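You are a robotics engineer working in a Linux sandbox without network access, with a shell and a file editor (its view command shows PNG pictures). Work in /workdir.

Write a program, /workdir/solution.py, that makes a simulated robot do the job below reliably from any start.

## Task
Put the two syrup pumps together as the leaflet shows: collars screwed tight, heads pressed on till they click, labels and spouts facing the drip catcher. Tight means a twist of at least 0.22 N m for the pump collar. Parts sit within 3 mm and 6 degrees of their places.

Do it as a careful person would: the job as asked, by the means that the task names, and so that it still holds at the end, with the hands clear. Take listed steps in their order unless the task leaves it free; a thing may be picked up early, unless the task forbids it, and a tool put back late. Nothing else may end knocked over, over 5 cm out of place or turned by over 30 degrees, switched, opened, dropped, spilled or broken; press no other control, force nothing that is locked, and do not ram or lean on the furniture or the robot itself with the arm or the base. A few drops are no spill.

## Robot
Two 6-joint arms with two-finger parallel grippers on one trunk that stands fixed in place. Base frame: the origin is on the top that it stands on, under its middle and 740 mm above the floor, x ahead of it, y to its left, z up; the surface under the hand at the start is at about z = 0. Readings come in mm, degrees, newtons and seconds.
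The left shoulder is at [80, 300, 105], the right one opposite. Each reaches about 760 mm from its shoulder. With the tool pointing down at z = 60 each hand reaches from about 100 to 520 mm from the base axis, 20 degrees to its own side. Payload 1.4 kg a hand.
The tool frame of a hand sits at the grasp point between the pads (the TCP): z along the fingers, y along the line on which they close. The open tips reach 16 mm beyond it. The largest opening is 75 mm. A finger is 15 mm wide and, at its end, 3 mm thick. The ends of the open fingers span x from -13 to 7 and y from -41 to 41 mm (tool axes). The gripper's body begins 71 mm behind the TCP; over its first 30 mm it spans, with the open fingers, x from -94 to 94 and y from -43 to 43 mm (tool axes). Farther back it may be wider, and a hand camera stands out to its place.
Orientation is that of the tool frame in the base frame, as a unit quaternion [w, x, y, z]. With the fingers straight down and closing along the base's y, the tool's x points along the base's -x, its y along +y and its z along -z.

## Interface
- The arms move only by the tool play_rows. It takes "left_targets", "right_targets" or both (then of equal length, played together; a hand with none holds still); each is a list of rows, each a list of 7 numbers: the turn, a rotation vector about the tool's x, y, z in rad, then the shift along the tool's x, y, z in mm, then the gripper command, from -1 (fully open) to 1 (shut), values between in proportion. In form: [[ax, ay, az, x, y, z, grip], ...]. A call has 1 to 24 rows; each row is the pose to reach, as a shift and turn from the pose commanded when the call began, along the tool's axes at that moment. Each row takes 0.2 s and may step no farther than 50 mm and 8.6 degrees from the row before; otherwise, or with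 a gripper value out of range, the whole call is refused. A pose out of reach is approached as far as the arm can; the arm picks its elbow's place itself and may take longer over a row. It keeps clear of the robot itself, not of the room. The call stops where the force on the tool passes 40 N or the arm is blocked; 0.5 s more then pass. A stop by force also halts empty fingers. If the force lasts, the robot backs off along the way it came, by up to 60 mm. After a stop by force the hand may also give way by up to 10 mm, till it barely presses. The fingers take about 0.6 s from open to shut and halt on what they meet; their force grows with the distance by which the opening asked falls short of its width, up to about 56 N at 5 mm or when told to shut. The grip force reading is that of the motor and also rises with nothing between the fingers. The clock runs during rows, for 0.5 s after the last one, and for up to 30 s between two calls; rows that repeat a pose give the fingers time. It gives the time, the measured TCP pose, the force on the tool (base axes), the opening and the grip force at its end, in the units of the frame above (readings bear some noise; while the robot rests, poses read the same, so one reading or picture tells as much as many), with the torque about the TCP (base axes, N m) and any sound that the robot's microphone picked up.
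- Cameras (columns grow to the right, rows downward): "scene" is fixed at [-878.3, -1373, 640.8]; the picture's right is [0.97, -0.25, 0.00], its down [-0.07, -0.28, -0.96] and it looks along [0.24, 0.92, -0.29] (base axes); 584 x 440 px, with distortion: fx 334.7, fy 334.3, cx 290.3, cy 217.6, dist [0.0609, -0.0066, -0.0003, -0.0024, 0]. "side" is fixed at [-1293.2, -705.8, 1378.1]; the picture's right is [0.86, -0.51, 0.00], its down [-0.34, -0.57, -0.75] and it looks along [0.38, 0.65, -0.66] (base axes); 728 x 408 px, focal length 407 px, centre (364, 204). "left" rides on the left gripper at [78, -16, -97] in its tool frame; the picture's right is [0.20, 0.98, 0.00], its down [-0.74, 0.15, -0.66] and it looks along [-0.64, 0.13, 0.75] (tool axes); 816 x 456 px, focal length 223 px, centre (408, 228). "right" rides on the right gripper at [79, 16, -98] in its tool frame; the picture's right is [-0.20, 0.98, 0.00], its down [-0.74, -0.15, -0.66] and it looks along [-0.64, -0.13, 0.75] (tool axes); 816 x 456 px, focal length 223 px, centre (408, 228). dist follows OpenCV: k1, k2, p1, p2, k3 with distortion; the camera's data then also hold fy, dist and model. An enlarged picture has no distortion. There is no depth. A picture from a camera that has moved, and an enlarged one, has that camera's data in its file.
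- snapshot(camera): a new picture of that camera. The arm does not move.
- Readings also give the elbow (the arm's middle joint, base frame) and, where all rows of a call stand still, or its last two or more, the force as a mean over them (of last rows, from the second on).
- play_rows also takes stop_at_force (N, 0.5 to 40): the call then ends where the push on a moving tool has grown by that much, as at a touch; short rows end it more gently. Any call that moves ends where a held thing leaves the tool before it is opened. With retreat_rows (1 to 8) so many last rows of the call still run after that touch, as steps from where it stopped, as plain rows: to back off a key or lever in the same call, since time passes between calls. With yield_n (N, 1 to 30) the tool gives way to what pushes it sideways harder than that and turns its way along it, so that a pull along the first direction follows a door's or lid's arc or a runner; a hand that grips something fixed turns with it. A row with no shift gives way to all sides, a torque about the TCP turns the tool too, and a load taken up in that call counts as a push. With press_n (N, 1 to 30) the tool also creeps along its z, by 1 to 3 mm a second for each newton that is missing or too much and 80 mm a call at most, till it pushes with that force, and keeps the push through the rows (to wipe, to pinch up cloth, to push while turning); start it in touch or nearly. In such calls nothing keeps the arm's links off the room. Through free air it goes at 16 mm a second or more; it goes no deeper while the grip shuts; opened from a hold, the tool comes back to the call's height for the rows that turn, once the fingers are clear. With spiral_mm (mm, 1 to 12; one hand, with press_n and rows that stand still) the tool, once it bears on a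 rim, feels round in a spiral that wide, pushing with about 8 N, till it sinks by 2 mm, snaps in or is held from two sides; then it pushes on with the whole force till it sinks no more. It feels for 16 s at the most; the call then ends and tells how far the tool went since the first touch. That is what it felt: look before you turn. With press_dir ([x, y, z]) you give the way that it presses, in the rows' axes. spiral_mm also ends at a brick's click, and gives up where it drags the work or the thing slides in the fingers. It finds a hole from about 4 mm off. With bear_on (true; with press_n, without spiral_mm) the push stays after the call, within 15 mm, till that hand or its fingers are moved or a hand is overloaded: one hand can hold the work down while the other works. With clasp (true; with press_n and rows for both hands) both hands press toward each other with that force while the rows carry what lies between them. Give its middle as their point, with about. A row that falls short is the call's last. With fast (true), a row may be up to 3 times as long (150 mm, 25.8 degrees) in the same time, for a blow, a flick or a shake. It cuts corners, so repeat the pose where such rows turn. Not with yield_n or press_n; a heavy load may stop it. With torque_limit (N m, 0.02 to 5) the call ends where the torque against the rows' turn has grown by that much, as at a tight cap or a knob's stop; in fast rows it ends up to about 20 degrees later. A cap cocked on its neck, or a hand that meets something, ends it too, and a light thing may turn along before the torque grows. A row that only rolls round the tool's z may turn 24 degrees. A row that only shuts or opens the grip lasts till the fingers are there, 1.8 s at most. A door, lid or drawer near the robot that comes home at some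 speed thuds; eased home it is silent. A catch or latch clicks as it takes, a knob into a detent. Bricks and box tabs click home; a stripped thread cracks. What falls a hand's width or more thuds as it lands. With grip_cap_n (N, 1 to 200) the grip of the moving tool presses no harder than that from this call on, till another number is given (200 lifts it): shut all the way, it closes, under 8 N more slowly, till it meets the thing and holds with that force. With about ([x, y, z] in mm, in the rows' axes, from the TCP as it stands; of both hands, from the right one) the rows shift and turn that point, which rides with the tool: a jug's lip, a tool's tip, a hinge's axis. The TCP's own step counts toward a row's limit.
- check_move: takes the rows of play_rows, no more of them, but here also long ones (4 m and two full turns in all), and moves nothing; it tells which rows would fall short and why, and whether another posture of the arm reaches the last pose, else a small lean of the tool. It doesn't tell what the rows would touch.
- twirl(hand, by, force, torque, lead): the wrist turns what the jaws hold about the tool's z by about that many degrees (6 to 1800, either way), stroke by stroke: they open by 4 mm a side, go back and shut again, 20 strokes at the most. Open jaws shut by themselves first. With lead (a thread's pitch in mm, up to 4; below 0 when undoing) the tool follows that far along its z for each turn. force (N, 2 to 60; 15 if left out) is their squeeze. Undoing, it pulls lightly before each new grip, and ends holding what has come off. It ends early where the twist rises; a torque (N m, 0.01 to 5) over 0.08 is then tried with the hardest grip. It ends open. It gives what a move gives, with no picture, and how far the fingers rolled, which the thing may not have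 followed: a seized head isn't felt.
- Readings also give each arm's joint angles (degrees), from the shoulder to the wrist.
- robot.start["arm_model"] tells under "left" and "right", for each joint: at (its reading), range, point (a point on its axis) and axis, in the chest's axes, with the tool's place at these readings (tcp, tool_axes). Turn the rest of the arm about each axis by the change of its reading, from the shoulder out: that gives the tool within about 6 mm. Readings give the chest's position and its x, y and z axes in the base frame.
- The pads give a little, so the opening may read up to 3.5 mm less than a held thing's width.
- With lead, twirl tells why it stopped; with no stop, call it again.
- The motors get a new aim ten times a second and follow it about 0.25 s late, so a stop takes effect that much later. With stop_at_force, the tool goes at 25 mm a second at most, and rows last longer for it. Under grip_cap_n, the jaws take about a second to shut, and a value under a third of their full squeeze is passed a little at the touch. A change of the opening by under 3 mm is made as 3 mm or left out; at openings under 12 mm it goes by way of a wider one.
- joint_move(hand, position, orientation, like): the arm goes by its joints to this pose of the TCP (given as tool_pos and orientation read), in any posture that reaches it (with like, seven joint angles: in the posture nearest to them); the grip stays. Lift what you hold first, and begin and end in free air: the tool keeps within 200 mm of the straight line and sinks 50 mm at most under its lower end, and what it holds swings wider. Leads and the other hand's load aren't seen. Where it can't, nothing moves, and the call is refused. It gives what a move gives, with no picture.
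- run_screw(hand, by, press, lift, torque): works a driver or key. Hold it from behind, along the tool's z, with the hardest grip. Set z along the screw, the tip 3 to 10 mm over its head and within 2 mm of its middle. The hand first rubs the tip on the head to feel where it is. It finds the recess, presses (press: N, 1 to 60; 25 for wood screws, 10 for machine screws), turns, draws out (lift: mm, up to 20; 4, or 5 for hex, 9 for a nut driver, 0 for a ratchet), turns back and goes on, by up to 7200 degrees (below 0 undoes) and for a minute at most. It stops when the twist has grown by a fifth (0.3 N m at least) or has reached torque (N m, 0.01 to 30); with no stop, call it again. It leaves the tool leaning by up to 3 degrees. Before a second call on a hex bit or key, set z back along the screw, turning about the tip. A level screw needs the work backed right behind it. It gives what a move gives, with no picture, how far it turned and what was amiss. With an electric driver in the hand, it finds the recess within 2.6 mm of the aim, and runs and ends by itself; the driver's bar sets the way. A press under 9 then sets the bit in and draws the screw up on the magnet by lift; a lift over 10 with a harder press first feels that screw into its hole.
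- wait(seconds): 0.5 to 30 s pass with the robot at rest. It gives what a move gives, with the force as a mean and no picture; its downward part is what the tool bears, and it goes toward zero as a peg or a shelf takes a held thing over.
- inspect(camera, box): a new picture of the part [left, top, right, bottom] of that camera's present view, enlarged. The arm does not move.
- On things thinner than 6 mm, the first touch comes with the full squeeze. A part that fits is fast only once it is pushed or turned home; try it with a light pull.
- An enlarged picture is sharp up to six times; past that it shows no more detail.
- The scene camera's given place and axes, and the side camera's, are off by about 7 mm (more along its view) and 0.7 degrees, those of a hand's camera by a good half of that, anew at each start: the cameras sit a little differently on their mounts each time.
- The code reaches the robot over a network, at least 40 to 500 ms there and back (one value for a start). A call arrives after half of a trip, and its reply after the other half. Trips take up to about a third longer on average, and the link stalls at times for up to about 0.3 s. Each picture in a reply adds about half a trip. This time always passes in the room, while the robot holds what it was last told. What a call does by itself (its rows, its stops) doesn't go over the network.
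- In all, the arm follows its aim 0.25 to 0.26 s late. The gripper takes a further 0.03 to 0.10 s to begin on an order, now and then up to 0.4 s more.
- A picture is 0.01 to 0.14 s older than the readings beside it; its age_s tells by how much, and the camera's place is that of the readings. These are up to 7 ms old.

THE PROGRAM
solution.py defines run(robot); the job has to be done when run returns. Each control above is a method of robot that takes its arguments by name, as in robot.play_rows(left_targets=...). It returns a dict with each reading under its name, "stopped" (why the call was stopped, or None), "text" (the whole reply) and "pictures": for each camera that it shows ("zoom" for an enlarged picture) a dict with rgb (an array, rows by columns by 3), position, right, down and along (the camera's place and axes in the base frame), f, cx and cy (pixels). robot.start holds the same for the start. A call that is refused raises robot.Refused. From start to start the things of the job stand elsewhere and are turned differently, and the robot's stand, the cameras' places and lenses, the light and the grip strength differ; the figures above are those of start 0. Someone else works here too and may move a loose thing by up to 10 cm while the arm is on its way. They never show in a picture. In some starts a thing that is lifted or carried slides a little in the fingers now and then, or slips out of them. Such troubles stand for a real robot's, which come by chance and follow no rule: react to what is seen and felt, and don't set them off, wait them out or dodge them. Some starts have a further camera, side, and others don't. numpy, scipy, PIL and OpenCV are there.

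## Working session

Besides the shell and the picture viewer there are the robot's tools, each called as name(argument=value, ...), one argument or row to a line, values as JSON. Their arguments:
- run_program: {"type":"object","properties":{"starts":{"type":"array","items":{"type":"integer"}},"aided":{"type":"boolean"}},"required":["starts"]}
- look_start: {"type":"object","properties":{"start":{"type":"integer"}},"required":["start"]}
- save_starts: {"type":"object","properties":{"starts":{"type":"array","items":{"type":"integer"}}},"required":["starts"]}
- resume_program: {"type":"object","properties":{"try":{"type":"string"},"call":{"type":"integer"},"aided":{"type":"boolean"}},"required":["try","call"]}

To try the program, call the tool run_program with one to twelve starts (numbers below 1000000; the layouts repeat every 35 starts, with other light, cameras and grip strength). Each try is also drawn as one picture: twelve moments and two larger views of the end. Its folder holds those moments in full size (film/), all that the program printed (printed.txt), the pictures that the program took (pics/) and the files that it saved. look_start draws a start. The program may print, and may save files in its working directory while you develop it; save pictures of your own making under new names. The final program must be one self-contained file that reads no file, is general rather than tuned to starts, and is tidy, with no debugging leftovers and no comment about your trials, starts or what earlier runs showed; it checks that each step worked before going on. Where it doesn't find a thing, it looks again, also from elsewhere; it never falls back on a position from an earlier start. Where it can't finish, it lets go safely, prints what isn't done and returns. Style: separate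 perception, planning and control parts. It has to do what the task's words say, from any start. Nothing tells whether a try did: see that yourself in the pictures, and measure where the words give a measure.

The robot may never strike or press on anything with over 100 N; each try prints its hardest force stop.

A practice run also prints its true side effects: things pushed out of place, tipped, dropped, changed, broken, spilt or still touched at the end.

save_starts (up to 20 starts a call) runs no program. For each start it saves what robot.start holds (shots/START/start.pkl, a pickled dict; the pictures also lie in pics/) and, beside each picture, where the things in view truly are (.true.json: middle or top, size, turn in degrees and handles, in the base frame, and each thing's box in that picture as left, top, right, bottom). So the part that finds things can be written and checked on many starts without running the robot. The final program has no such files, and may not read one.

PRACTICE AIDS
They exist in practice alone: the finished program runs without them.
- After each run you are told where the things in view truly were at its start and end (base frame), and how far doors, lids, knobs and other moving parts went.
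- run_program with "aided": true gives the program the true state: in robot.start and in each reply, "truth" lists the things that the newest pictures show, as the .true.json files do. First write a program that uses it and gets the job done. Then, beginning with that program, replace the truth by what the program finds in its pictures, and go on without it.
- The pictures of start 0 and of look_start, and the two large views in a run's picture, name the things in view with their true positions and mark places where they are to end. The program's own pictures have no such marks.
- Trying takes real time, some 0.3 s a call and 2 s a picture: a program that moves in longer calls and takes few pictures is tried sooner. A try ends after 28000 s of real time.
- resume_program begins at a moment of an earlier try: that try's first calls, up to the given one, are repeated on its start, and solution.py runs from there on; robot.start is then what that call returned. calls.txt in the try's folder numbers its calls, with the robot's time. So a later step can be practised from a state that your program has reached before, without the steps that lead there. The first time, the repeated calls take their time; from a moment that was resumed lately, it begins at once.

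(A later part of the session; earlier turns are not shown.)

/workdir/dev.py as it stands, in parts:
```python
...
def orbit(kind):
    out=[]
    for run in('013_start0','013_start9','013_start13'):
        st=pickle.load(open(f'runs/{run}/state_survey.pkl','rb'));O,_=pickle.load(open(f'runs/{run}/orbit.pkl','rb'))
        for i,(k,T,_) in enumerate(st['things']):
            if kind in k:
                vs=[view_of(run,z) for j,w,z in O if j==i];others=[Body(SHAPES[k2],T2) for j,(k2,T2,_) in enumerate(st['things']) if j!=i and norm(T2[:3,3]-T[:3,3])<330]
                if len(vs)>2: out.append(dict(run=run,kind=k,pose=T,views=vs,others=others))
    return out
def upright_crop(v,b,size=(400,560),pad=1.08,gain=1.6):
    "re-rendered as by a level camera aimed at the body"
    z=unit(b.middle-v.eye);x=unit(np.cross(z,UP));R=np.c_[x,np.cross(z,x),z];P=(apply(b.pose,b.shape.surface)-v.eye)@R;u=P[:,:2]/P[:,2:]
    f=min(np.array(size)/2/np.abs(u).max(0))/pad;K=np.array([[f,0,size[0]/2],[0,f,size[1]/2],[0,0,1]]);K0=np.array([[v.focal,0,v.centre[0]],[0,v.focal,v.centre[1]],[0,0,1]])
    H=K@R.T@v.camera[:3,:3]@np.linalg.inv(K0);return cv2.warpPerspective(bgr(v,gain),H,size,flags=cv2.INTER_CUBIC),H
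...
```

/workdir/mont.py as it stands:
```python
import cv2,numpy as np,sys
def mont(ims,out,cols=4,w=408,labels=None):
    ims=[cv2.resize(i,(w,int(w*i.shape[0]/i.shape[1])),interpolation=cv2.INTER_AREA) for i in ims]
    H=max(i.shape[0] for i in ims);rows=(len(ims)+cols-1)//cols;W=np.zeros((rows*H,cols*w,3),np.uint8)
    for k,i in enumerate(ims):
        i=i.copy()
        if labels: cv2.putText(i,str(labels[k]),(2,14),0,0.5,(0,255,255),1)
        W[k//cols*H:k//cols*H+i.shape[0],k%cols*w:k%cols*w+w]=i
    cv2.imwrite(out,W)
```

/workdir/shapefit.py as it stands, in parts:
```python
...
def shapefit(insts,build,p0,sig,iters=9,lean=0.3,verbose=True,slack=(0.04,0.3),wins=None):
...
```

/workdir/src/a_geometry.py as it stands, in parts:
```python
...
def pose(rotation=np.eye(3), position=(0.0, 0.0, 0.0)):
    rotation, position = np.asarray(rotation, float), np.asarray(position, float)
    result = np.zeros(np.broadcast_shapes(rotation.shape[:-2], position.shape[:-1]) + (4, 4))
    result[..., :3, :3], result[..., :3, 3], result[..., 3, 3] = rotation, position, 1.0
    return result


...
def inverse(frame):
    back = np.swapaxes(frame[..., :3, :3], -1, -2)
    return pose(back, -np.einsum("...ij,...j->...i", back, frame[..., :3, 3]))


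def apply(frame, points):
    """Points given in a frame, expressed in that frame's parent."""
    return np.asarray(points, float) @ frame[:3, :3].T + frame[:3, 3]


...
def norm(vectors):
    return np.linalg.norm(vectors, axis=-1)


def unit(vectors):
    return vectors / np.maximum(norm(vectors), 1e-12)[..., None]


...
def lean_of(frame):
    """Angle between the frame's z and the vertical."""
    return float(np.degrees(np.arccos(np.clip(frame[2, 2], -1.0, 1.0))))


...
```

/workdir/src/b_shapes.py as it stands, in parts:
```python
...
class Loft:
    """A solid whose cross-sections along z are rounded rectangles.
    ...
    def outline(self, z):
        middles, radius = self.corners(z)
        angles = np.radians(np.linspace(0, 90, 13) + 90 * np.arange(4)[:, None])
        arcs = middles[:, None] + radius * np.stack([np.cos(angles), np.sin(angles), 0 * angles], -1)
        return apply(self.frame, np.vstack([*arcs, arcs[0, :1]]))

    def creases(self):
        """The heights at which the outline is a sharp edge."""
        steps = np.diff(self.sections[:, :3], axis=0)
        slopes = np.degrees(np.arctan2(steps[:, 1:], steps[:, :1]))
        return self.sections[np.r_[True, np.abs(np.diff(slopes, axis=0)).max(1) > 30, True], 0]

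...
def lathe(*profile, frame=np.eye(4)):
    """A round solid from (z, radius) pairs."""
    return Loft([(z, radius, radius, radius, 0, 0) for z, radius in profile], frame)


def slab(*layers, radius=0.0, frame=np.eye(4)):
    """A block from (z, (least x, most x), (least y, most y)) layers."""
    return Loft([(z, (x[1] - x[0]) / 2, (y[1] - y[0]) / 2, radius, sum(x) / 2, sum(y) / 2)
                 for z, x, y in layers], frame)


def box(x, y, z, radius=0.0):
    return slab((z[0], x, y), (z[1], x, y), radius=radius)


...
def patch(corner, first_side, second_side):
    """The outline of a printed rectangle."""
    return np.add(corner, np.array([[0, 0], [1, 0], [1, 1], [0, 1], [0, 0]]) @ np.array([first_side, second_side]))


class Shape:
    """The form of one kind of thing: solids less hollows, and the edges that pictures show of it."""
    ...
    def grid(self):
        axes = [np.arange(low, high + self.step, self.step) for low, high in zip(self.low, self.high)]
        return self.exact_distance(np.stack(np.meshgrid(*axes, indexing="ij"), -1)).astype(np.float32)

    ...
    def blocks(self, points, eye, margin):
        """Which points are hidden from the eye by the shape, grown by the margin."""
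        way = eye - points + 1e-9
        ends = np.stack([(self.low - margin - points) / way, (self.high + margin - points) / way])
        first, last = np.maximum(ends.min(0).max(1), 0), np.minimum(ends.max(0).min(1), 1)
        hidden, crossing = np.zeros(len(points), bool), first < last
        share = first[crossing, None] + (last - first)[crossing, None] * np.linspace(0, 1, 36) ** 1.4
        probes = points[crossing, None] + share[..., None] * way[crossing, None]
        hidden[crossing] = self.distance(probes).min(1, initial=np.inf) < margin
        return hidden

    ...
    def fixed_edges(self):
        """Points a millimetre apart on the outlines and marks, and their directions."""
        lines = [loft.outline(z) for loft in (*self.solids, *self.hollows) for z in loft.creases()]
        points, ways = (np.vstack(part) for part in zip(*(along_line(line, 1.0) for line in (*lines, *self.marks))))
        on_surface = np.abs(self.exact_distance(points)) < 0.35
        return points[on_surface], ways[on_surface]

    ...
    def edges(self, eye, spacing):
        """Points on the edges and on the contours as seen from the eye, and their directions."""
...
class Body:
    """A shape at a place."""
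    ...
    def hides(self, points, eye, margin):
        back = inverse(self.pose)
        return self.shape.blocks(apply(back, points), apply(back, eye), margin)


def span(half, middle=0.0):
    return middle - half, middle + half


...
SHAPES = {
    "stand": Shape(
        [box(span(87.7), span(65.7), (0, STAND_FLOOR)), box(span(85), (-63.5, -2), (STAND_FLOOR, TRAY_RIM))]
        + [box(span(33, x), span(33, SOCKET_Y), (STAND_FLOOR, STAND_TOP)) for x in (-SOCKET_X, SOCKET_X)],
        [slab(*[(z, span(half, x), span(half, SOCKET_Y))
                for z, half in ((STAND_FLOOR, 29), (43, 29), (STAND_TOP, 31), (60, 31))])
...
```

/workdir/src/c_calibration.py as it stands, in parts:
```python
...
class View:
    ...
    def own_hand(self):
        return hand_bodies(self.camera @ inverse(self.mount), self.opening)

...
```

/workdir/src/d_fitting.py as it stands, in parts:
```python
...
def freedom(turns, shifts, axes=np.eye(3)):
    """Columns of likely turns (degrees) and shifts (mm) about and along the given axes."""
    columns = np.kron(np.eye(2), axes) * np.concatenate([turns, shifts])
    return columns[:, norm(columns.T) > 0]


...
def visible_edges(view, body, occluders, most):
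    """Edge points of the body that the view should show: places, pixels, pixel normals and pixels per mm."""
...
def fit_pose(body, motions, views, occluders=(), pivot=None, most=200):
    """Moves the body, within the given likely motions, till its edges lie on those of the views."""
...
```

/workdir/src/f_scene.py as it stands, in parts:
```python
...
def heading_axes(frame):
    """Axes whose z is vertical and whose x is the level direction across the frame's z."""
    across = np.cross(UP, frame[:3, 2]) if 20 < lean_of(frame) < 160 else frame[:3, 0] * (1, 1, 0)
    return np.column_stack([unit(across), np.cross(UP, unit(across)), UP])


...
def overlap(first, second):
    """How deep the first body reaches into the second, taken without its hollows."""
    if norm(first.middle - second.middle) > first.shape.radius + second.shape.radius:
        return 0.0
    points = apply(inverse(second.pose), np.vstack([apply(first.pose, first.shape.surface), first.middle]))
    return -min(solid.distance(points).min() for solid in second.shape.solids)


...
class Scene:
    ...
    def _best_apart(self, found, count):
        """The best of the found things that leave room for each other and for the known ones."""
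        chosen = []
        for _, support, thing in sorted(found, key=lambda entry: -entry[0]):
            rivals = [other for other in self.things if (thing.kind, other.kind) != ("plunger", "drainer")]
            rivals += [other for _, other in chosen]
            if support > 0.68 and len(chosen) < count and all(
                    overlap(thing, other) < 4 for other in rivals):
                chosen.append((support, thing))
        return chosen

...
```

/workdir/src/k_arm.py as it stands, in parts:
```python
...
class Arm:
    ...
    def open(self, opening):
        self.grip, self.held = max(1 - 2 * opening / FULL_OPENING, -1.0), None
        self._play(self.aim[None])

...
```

View /workdir/pics/a.png

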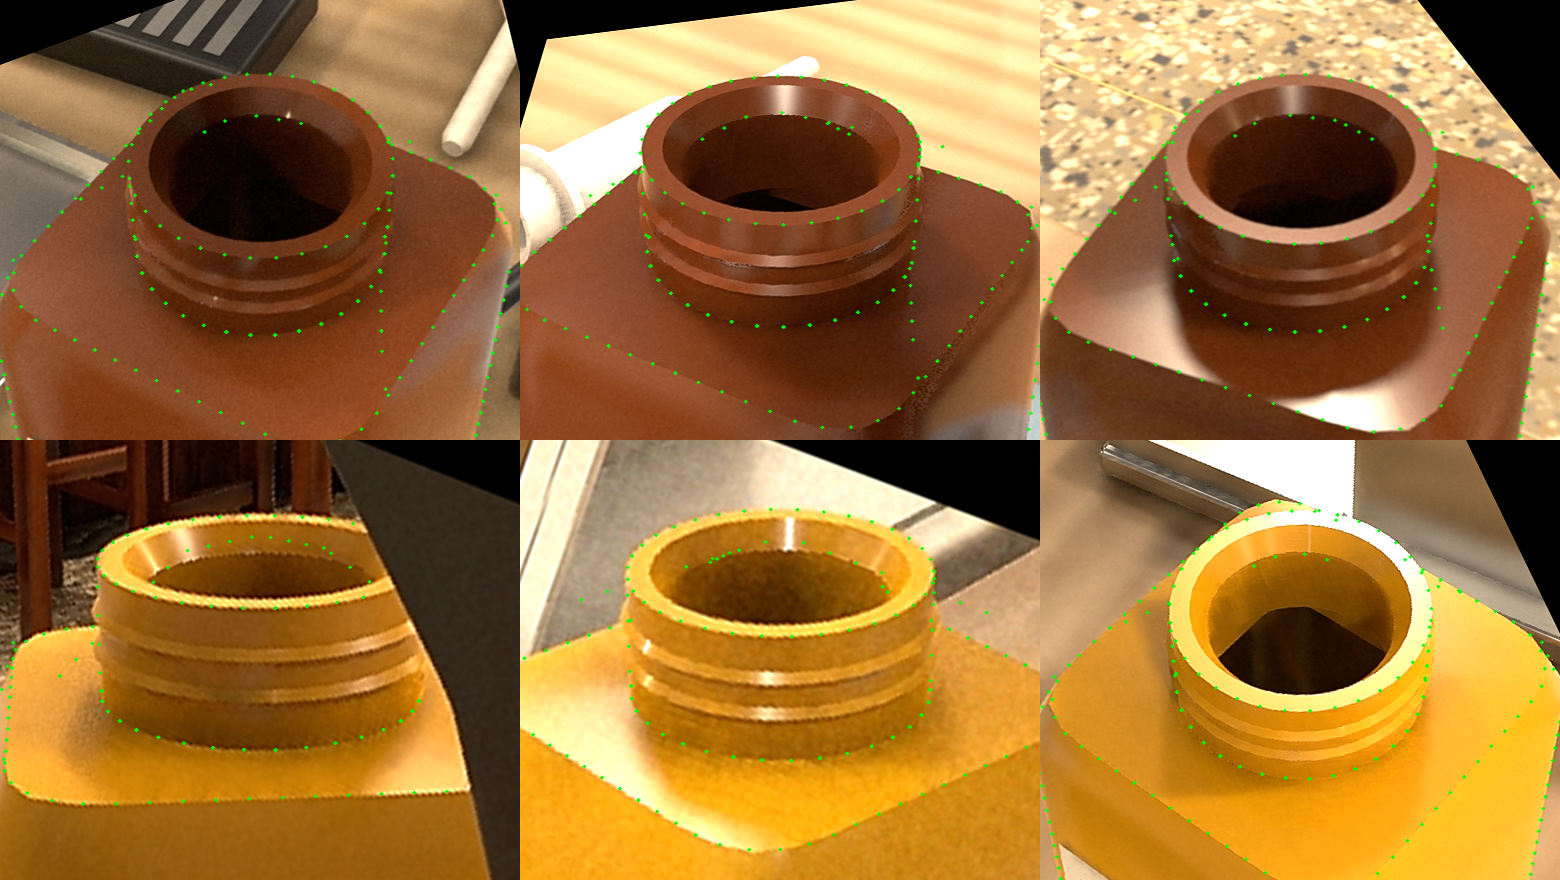

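```bash
cd /workdir && export OMP_NUM_THREADS=1 && python3 - <<'P'
s=open('src/b_shapes.py').read()
s=s.replace("        lines = [loft.outline(z) for loft in (*self.solids, *self.hollows) for z in loft.creases()]\n","""        lines = [solid.outline(z) for solid in self.solids for z in solid.creases()]
        lines += [hollow.outline(z) for hollow in self.hollows for z in hollow.sections[:, 0]]
""")
open('src/b_shapes.py','w').write(s)
P
cat >> shapefit.py <<'P'
def relock(I,S,lean=0.3,sp=2,spin=2):
    for i in I:
        for k in range(2):
            ax=heading_axes(i['pose']);f=fit_pose(Body(S,i['pose']),freedom([lean,lean if lean_of(i['pose'])<20 else 0,spin],[sp,sp,3],ax),i['views'],i['others']);i['pose']=f.pose
        print('%.2f'%f.support,end=' ')
    print()
def detail(I,S,part,n=6,size=(520,440),cols=3,key=None,dots=360,gain=1.6):
    ims=[]
    for k in range(n):
        i=I[k%len(I)];vs=sorted(i['views'],key=key or (lambda v:-unit(v.eye-i['pose'][:3,3])[2]));v=vs[(k*2+k//len(I))%len(vs)];b=Body(S,i['pose']);im,H=upright_crop(v,Body(part or S,b.pose),size,gain=gain);px=visible_edges(v,b,i['others'],dots)[1] if dots else []
        for u in (cv2.perspectiveTransform(px[None],H)[0] if len(px) else []): cv2.circle(im,(int(round(u[0]*8)),int(round(u[1]*8))),8,(0,255,0),-1,cv2.LINE_AA,3)
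        ims.append(im)
    grid(ims,cols)
W9=[1,.7,.5,.4,.3,.3,.25,.25,.25]
P
cat > t.py <<'P'
exec(open('shapefit.py').read())
I=orbit('jar')
def jar(w,r,z0,z1,z2,w2,rn,ri,zi,rb):
    return Shape([Loft([(z0,w,w,r,0,0),(z1,w,w,r,0,0),(z2,w2,w2,r,0,0)]),lathe((z2,rn),(134,rn))],[lathe((5,rb),(zi,rb),(134,ri),(143,ri))])
p0=dict(w=28,r=9.3,z0=1,z1=112.5,z2=119,w2=25.6,rn=16.3,ri=13.7,zi=130.5,rb=11.7)
relock(I,jar(**p0));S=shapefit(I,jar,p0,dict(z1=1),iters=9,wins=W9);relock(I,S)
I=orbit('stand');relock(I,SHAPES['stand']);detail(I,SHAPES['stand'],None,4,(800,560),2,dots=500,gain=1.8)
P
time python3 t.py
```

```text
0.44 0.53 0.48 0.61 0.49 0.59 
w=27.86±0.02 r=9.01±0.06 z0=1.33±0.06 z1=110.47±0.18 z2=118.89±0.02 w2=25.59±0.02 rn=16.29±0.02 ri=13.76±0.02 zi=130.98±0.03 rb=11.74±0.03 | rms 0.110 W 978 slack 0.37 z [ 2.86 -3.18  5.2   4.55  0.99 -1.29] lean [0.2  0.29 0.08 0.11 0.09 0.04]
0.62 0.64 0.65 0.74 0.61 0.74 
0.46 0.49 0.53 
real	0m19.436s
user	0m19.097s
sys	0m0.404s
```

View /workdir/pics/a.png

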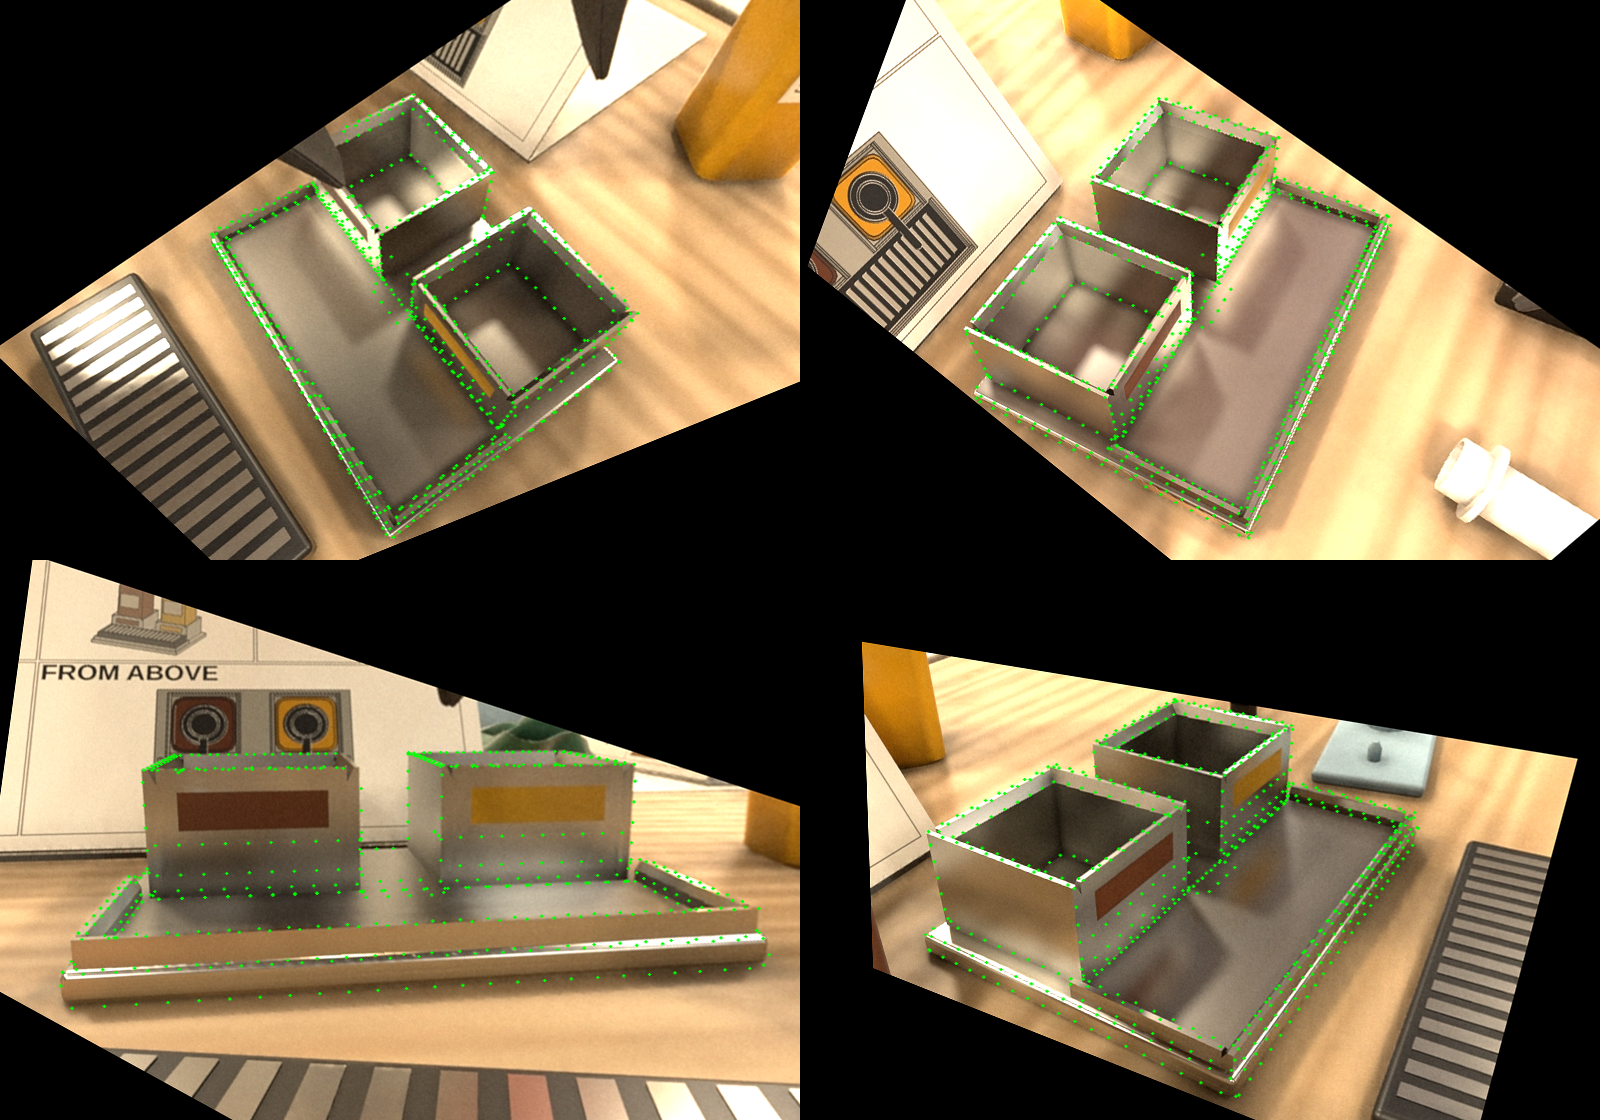

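```bash
cd /workdir && export OMP_NUM_THREADS=1 && cat > t.py <<'P'
exec(open('shapefit.py').read())
I=orbit('stand')
def stand(px,py,pz0,pz1,fl,sx,sy,so,si,st,zc,tx,ty,tb,tz,tw,kw,k0,k1):
    return Shape([box(span(px),span(py),(pz0,pz1),1.5),
      slab((fl,span(tx),(ty,ty+4)),(fl+2.5,span(tx),(ty,ty+4)),(tz,span(tx),(ty,ty+tw)))]
      +[slab(*[(z,sorted((s*tx,s*(tx-w))),(ty,tb)) for z,w in((fl,4),(fl+2.5,4),(tz,tw))]) for s in(1,-1)]
      +[box(span(so,x),span(so,sy),(fl,48)) for x in(-sx,sx)],
      [slab(*[(z,span(h,x),span(h,sy)) for z,h in((fl,si),(zc,si),(48,st),(60,st))]) for x in(-sx,sx)],
      [patch((x-kw,sy-so,k0),(2*kw,0,0),(0,0,k1-k0)) for x in(-sx,sx)])
p0=dict(px=87.7,py=65.7,pz0=1.2,pz1=7,fl=8,sx=46,sy=30.3,so=33,si=29,st=31,zc=43,tx=85,ty=-63.5,tb=-2.7,tz=15.5,tw=2,kw=23,k0=29,k1=41)
relock(I,stand(**p0));S=shapefit(I,stand,p0,dict(k0=3,k1=3),iters=10,wins=[1.5]+W9);relock(I,S)
detail(I,S,None,4,(800,560),2,dots=400,gain=1.8)
P
time python3 t.py
```

```text
0.51 0.51 0.58 
px=87.26±0.05 py=65.36±0.05 pz0=0.07±0.10 pz1=6.89±0.06 fl=7.93±0.05 sx=46.06±0.03 sy=30.07±0.04 so=32.95±0.02 si=28.83±0.03 st=31.20±0.03 zc=42.84±0.04 tx=85.17±0.05 ty=-64.19±0.05 tb=-2.95±0.12 tz=14.94±0.05 tw=2.07±0.03 kw=23.05±0.09 k0=28.81±0.08 k1=40.69±0.08 | rms 0.117 W 433 slack 0.32 z [3.69 5.58 0.36] lean [0.14 0.11 0.08]
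0.66 0.73 0.67 
real	0m29.730s
user	0m29.237s
sys	0m0.488s
```

View /workdir/pics/a.png

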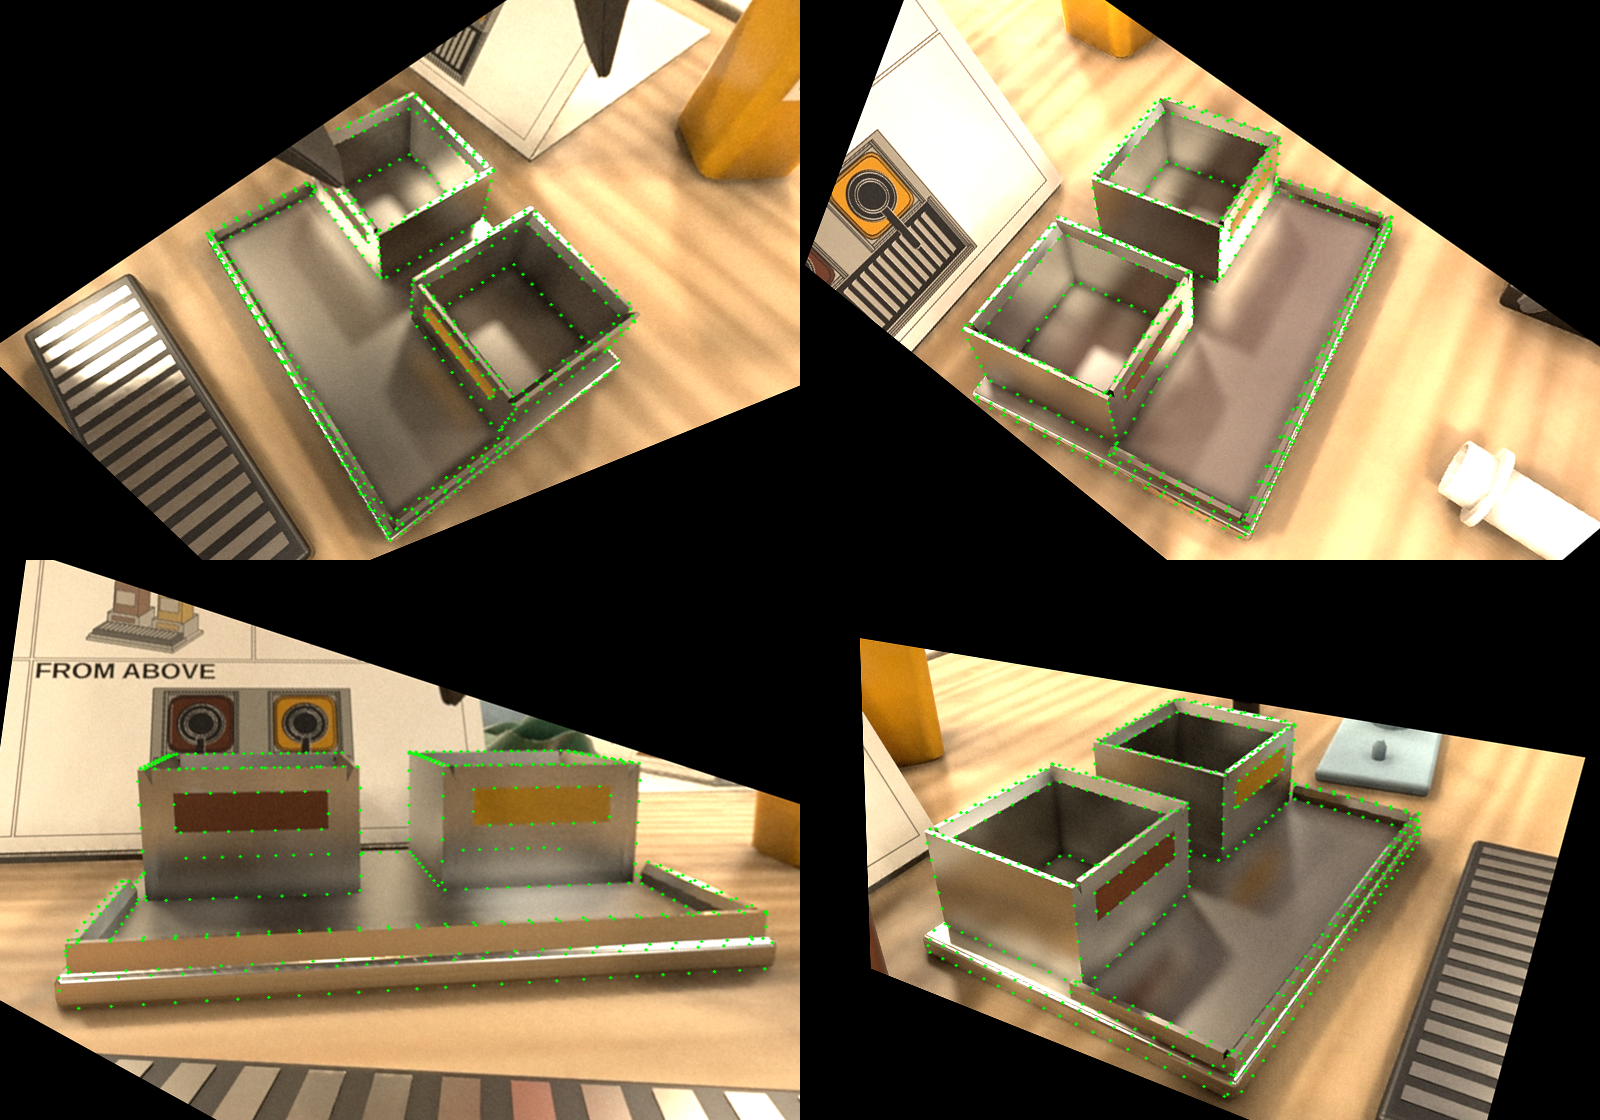

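```bash
cd /workdir && export OMP_NUM_THREADS=1 && cat > t.py <<'P'
exec(open('shapefit.py').read())
out=[]
for k,n,size,lean in(('catcher',2,(800,400),.3),('barrel',4,(400,400),2),('plunger',8,(200,400),1.5)):
    I=orbit(k);relock(I,SHAPES[k],lean,spin=2 if k!='plunger' else 0);detail(I,SHAPES[k],None,n,size,n,dots=120,gain=1.6 if k=='catcher' else 1.0);out.append(cv2.imread('pics/a.png'))
cv2.imwrite('pics/a.png',np.vstack(out))
P
time python3 t.py
```

```text
0.46 0.56 0.49 
0.44 0.42 0.49 0.54 0.59 0.58 
0.41 0.44 0.42 0.51 0.51 0.61 
real	0m9.067s
user	0m8.875s
sys	0m0.323s
```

View /workdir/pics/a.png

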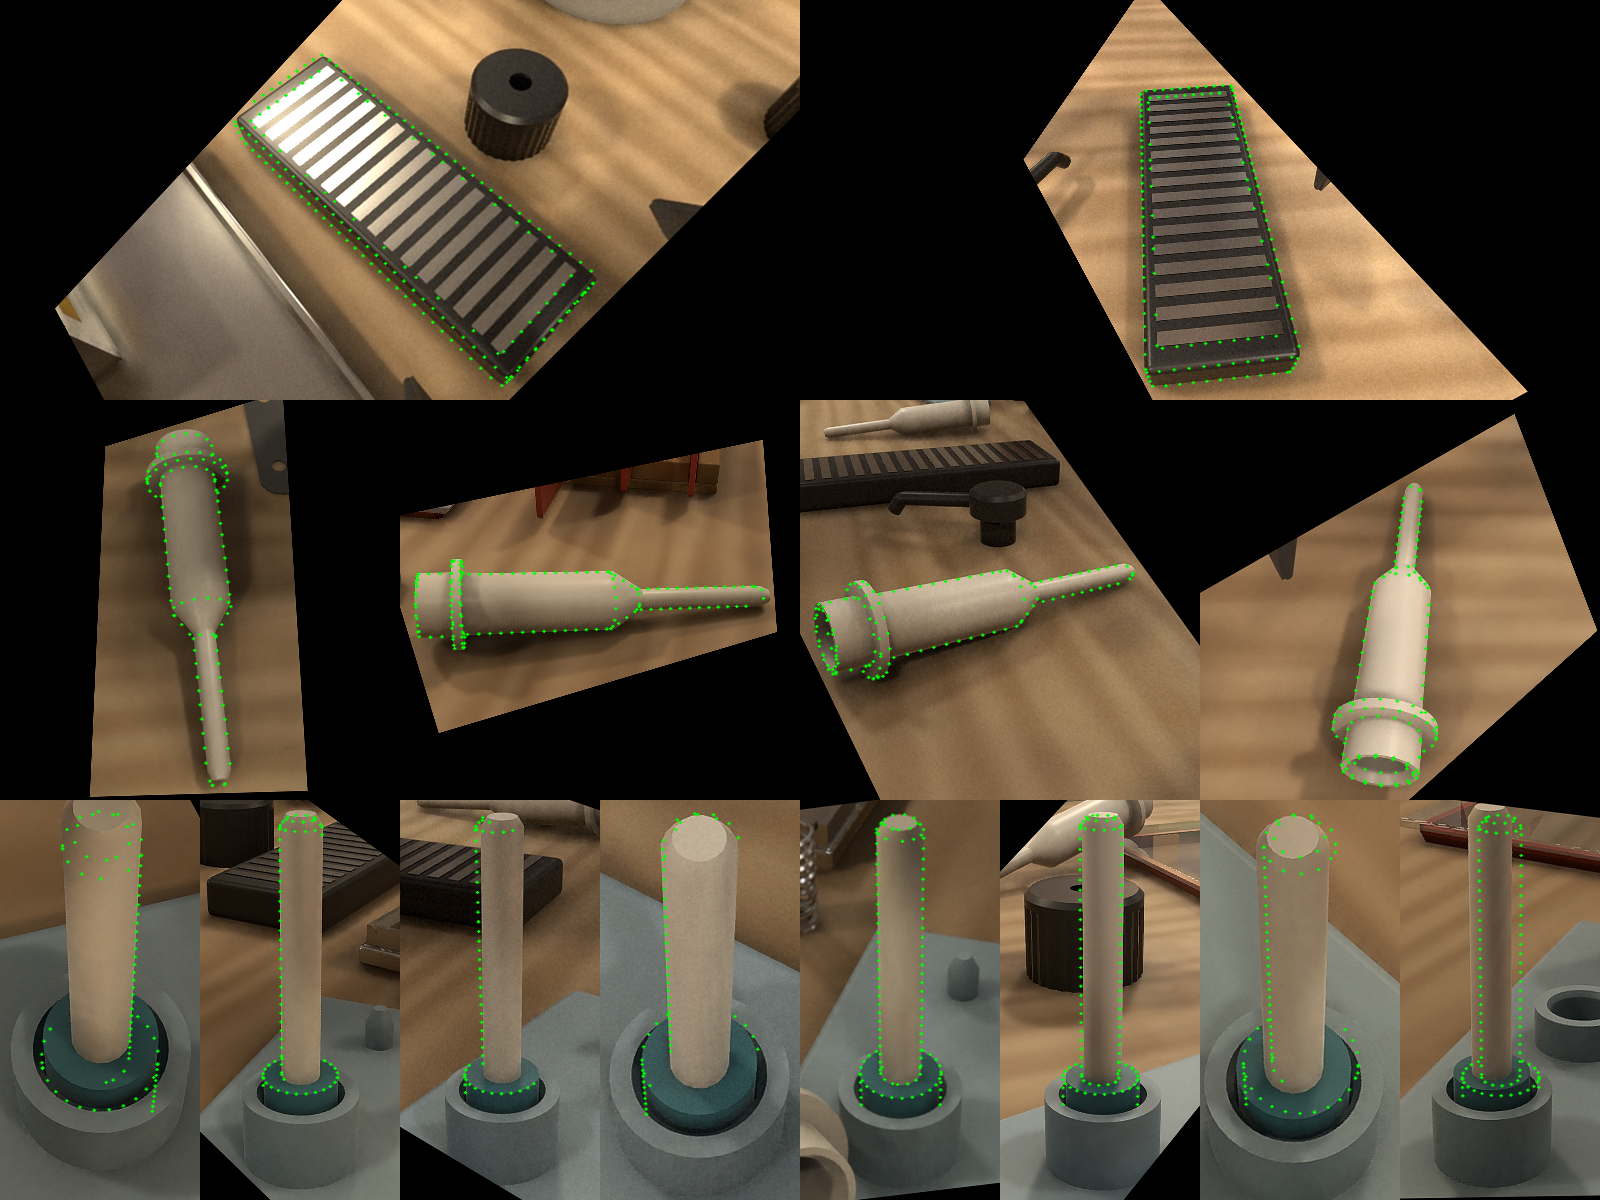

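```bash
cd /workdir && export OMP_NUM_THREADS=1 && cat > t.py <<'P'
exec(open('shapefit.py').read())
I=orbit('plunger');S=SHAPES['plunger']
for i in I[1:4]:
  for v in i['views'][:6]:
    b=Body(S,i['pose']);P,_=S.edges(apply(inverse(b.pose),v.eye),1);P=apply(b.pose,P[P[:,2]>25])
    print(len(P),'self',b.hides(P,v.eye,-.35).sum(),'hand',[o.hides(P,v.eye,.5).sum() for o in v.own_hand()],'oth',[o.hides(P,v.eye,-.35).sum() for o in i['others']][:12],len(visible_edges(v,b,i['others'],120)[0]))
P
time python3 t.py
```

```text
138 self 0 hand [np.int64(0), np.int64(0), np.int64(0)] oth [np.int64(0), np.int64(0), np.int64(0), np.int64(0), np.int64(0), np.int64(63), np.int64(0), np.int64(0), np.int64(0)] 61
140 self 8 hand [np.int64(0), np.int64(0), np.int64(0)] oth [np.int64(0), np.int64(0), np.int64(0), np.int64(0), np.int64(0), np.int64(29), np.int64(0), np.int64(0), np.int64(0)] 84
140 self 7 hand [np.int64(0), np.int64(0), np.int64(0)] oth [np.int64(0), np.int64(0), np.int64(0), np.int64(0), np.int64(0), np.int64(27), np.int64(0), np.int64(0), np.int64(0)] 87
140 self 7 hand [np.int64(50), np.int64(0), np.int64(0)] oth [np.int64(0), np.int64(0), np.int64(0), np.int64(0), np.int64(0), np.int64(70), np.int64(0), np.int64(0), np.int64(0)] 46
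140 self 0 hand [np.int64(0), np.int64(0), np.int64(0)] oth [np.int64(0), np.int64(0), np.int64(0), np.int64(0), np.int64(0), np.int64(19), np.int64(0), np.int64(0), np.int64(0)] 93
140 self 8 hand [np.int64(0), np.int64(0), np.int64(0)] oth [np.int64(0), np.int64(0), np.int64(0), np.int64(0), np.int64(0), np.int64(20), np.int64(0), np.int64(0), np.int64(0)] 89
140 self 0 hand [np.int64(0), np.int64(0), np.int64(0)] oth [np.int64(0), np.int64(0), np.int64(0), np.int64(0), np.int64(0), np.int64(27), np.int64(0), np.int64(0), np.int64(0)] 96
140 self 8 hand [np.int64(0), np.int64(0), np.int64(0)] oth [np.int64(0), np.int64(0), np.int64(0), np.int64(0), np.int64(0), np.int64(27), np.int64(0), np.int64(0), np.int64(0)] 93
140 self 6 hand [np.int64(0), np.int64(0), np.int64(0)] oth [np.int64(0), np.int64(0), np.int64(0), np.int64(0), np.int64(0), np.int64(28), np.int64(0), np.int64(0), np.int64(0)] 93
140 self 7 hand [np.int64(0), np.int64(0), np.int64(0)] oth [np.int64(0), np.int64(0), np.int64(0), np.int64(0), np.int64(0), np.int64(27), np.int64(0), np.int64(0), np.int64(0)] 93
140 self 0 hand [np.int64(0), np.int64(0), np.int64(0)] oth [np.int64(0), np.int64(0), np.int64(0), np.int64(0), np.int64(0), np.int64(26), np.int64(0), np.int64(0), np.int64(0)] 98
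140 self 8 hand [np.int64(0), np.int64(0), np.int64(0)] oth [np.int64(0), np.int64(0), np.int64(0), np.int64(0), np.int64(0), np.int64(28), np.int64(0), np.int64(0), np.int64(0)] 90
138 self 0 hand [np.int64(0), np.int64(0), np.int64(0)] oth [np.int64(0), np.int64(0), np.int64(0), np.int64(0), np.int64(0), np.int64(0), np.int64(0), np.int64(0), np.int64(0)] 124
140 self 8 hand [np.int64(0), np.int64(0), np.int64(0)] oth [np.int64(0), np.int64(0), np.int64(0), np.int64(0), np.int64(0), np.int64(3), np.int64(0), np.int64(0), np.int64(0)] 111
140 self 6 hand [np.int64(0), np.int64(0), np.int64(0)] oth [np.int64(0), np.int64(0), np.int64(0), np.int64(0), np.int64(0), np.int64(0), np.int64(0), np.int64(0), np.int64(0)] 113
140 self 8 hand [np.int64(0), np.int64(0), np.int64(0)] oth [np.int64(0), np.int64(0), np.int64(0), np.int64(0), np.int64(0), np.int64(5), np.int64(0), np.int64(0), np.int64(0)] 111
140 self 0 hand [np.int64(0), np.int64(0), np.int64(0)] oth [np.int64(0), np.int64(0), np.int64(0), np.int64(0), np.int64(0), np.int64(0), np.int64(0), np.int64(0), np.int64(0)] 120
140 self 8 hand [np.int64(0), np.int64(0), np.int64(0)] oth [np.int64(0), np.int64(0), np.int64(0), np.int64(0), np.int64(0), np.int64(6), np.int64(0), np.int64(0), np.int64(0)] 110
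real	0m1.704s
user	0m1.548s
sys	0m0.153s
```

```bash
cd /workdir && export OMP_NUM_THREADS=1 && cat > t.py <<'P'
exec(open('shapefit.py').read())
for run in('013_start0','013_start9','013_start13'):
    st=pickle.load(open(f'runs/{run}/state_survey.pkl','rb'))
    print(run,' | '.join(f'{k} {apply(T,SHAPES[k].middle).round()}' for k,T,_ in st['things'] if k in('plunger','spring','drainer')))
I=orbit('plunger')
for i in I[1:4]: print(i['pose'][:3,3],i['others'][5].pose[:3,3],i['others'][5].shape.high)
P
time python3 t.py
```

```text
013_start0 drainer [ 282. -221.   22.] | drainer [240. 310.  27.] | plunger [ 279. -195.   40.] | plunger [ 279. -195.   39.] | spring [ 75. -56.  18.] | spring [343. 261.  18.]
013_start9 drainer [269. 240.  27.] | drainer [ 307. -280.   29.] | plunger [ 314. -253.   51.] | plunger [ 314. -253.   52.] | spring [ 490. -402.   21.] | spring [ 76. 171.  19.]
013_start13 drainer [ 269. -269.   23.] | drainer [295. 236.  24.] | plunger [295. 209.  46.] | plunger [ 264. -242.   45.] | spring [352. 123.  16.] | spring [ 379. -152.   15.]
[ 279.25 -195.25    1.97] [ 279.24 -194.9     2.51] [ 8.  8. 75.]
[ 313.66 -252.9    13.5 ] [ 313.74 -252.9    14.21] [ 8.  8. 75.]
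[ 313.74 -252.9    14.21] [ 313.66 -252.9    13.5 ] [ 8.  8. 75.]
real	0m0.721s
user	0m0.657s
sys	0m0.059s
```

```bash
cd /workdir && export OMP_NUM_THREADS=1 && python3 - <<'P'
s=open('src/f_scene.py').read()
s=s.replace("""                    overlap(thing, other) < 4 for other in rivals):""","""                    overlap(thing, other) < 4 and norm(thing.middle - other.middle) > 10 for other in rivals):""")
open('src/f_scene.py','w').write(s)
s=open('dev.py').read()
s=s.replace("if j!=i and norm(T2[:3,3]-T[:3,3])<330]","if j!=i and 5<norm(T2[:3,3]-T[:3,3])<330]")
open('dev.py','w').write(s)
s=open('src/b_shapes.py').read()
s=s.replace("np.linspace(0, 1, 36) ** 1.4","np.linspace(0, 1, 36 if self.radius < 100 else 60) ** 1.4")
open('src/b_shapes.py','w').write(s)
P
cat > t.py <<'P'
exec(open('shapefit.py').read())
out=[]
I=orbit('catcher')
def catcher(x,y,z0,z1,zt,p,bw,by): 
    return Shape([box(span(x),span(y),(z0,z1),2)],marks=[patch(((k-7.5)*p-bw,-by,z1+0.3),(2*bw,0,0),(0,2*by,0)) for k in range(16)])
p0=dict(x=79.6,y=26.6,z0=0.5,z1=16.4,zt=0,p=9.24,bw=2.6,by=22.4)
relock(I,SHAPES['catcher']);S=shapefit(I,catcher,p0,dict(z0=.01,p=.1),iters=9,wins=W9);relock(I,S);detail(I,S,None,2,(800,400),2,dots=300);out.append(cv2.imread('pics/a.png'))
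I=orbit('barrel')
def barrel(r0,z0,rt,z1,z2,rb,zf,zg,rf,rn,top,ri,zi,rbore):
    return Shape([lathe((0,r0),(z0,rt),(z1,rt),(z2,rb),(zf,rb)),lathe((zf,rf),(zg,rf)),lathe((zg,rn),(top,rn))],[lathe((65,rbore),(zi,rbore),(top,ri),(top+9,ri))])
p0=dict(r0=2.7,z0=3,rt=4,z1=52,z2=63,rb=11,zf=118,zg=121,rf=16.2,rn=11.45,top=133,ri=10,zi=130,rbore=8.6)
relock(I,SHAPES['barrel'],2);S=shapefit(I,barrel,p0,dict(z1=2,z2=2),iters=10,wins=[1.5]+W9,slack=(0,.5));relock(I,S,2);detail(I,S,None,4,(400,400),4,dots=120,gain=1);out.append(cv2.imread('pics/a.png'))
I=orbit('plunger')
def plunger(rp,zp,rs,zc,rt): return Shape([lathe((0,rp),(zp,rp)),lathe((zp,rs),(zc,rs),(75,rt))])
relock(I,SHAPES['plunger'],1.5,spin=0);S=shapefit(I,plunger,dict(rp=8,zp=20,rs=4,zc=73,rt=2.6),{},iters=10,wins=[1.5]+W9,slack=(0,.5));relock(I,S,1.5,spin=0);detail(I,S,None,8,(200,400),8,dots=120,gain=1);out.append(cv2.imread('pics/a.png'))
cv2.imwrite('pics/a.png',np.vstack(out))
P
time python3 t.py
```

```text
0.46 0.56 0.49 
x=79.13±0.04 y=26.38±0.02 z0=0.50±0.01 z1=16.90±0.07 zt=0.00±1.00 p=9.25±0.01 bw=2.61±0.01 by=22.29±0.04 | rms 0.094 W 610 slack 0.45 z [4.07 4.5  0.19] lean [0.11 0.19 0.09]
0.79 0.77 0.73 
0.44 0.42 0.49 0.54 0.59 0.58 
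r0=2.81±0.05 z0=3.10±0.21 rt=4.05±0.01 z1=52.37±0.07 z2=63.52±0.07 rb=11.13±0.01 zf=118.90±0.08 zg=122.02±0.09 rf=16.34±0.02 rn=11.62±0.02 top=134.12±0.09 ri=10.13±0.03 zi=131.37±0.11 rbore=8.26±0.04 | rms 0.070 W 1290 slack 0.73 z [8.19 6.21 9.66 9.37 0.89 3.44] lean [84.75 84.82 84.65 84.73 78.44 79.95]
0.74 0.81 0.82 0.80 0.83 0.76 
0.40 0.47 0.43 0.50 0.51 0.61 
rp=7.93±0.01 zp=19.36±0.04 rs=4.07±0.01 zc=73.10±0.04 rt=2.82±0.02 | rms 0.066 W 1429 slack 0.57 z [ 6.08  6.   12.57 12.41  8.5   6.44] lean [0.2  0.16 0.03 0.01 0.05 0.11]
0.66 0.71 0.80 0.79 0.77 0.83 
real	0m44.895s
user	0m42.976s
sys	0m0.650s
```

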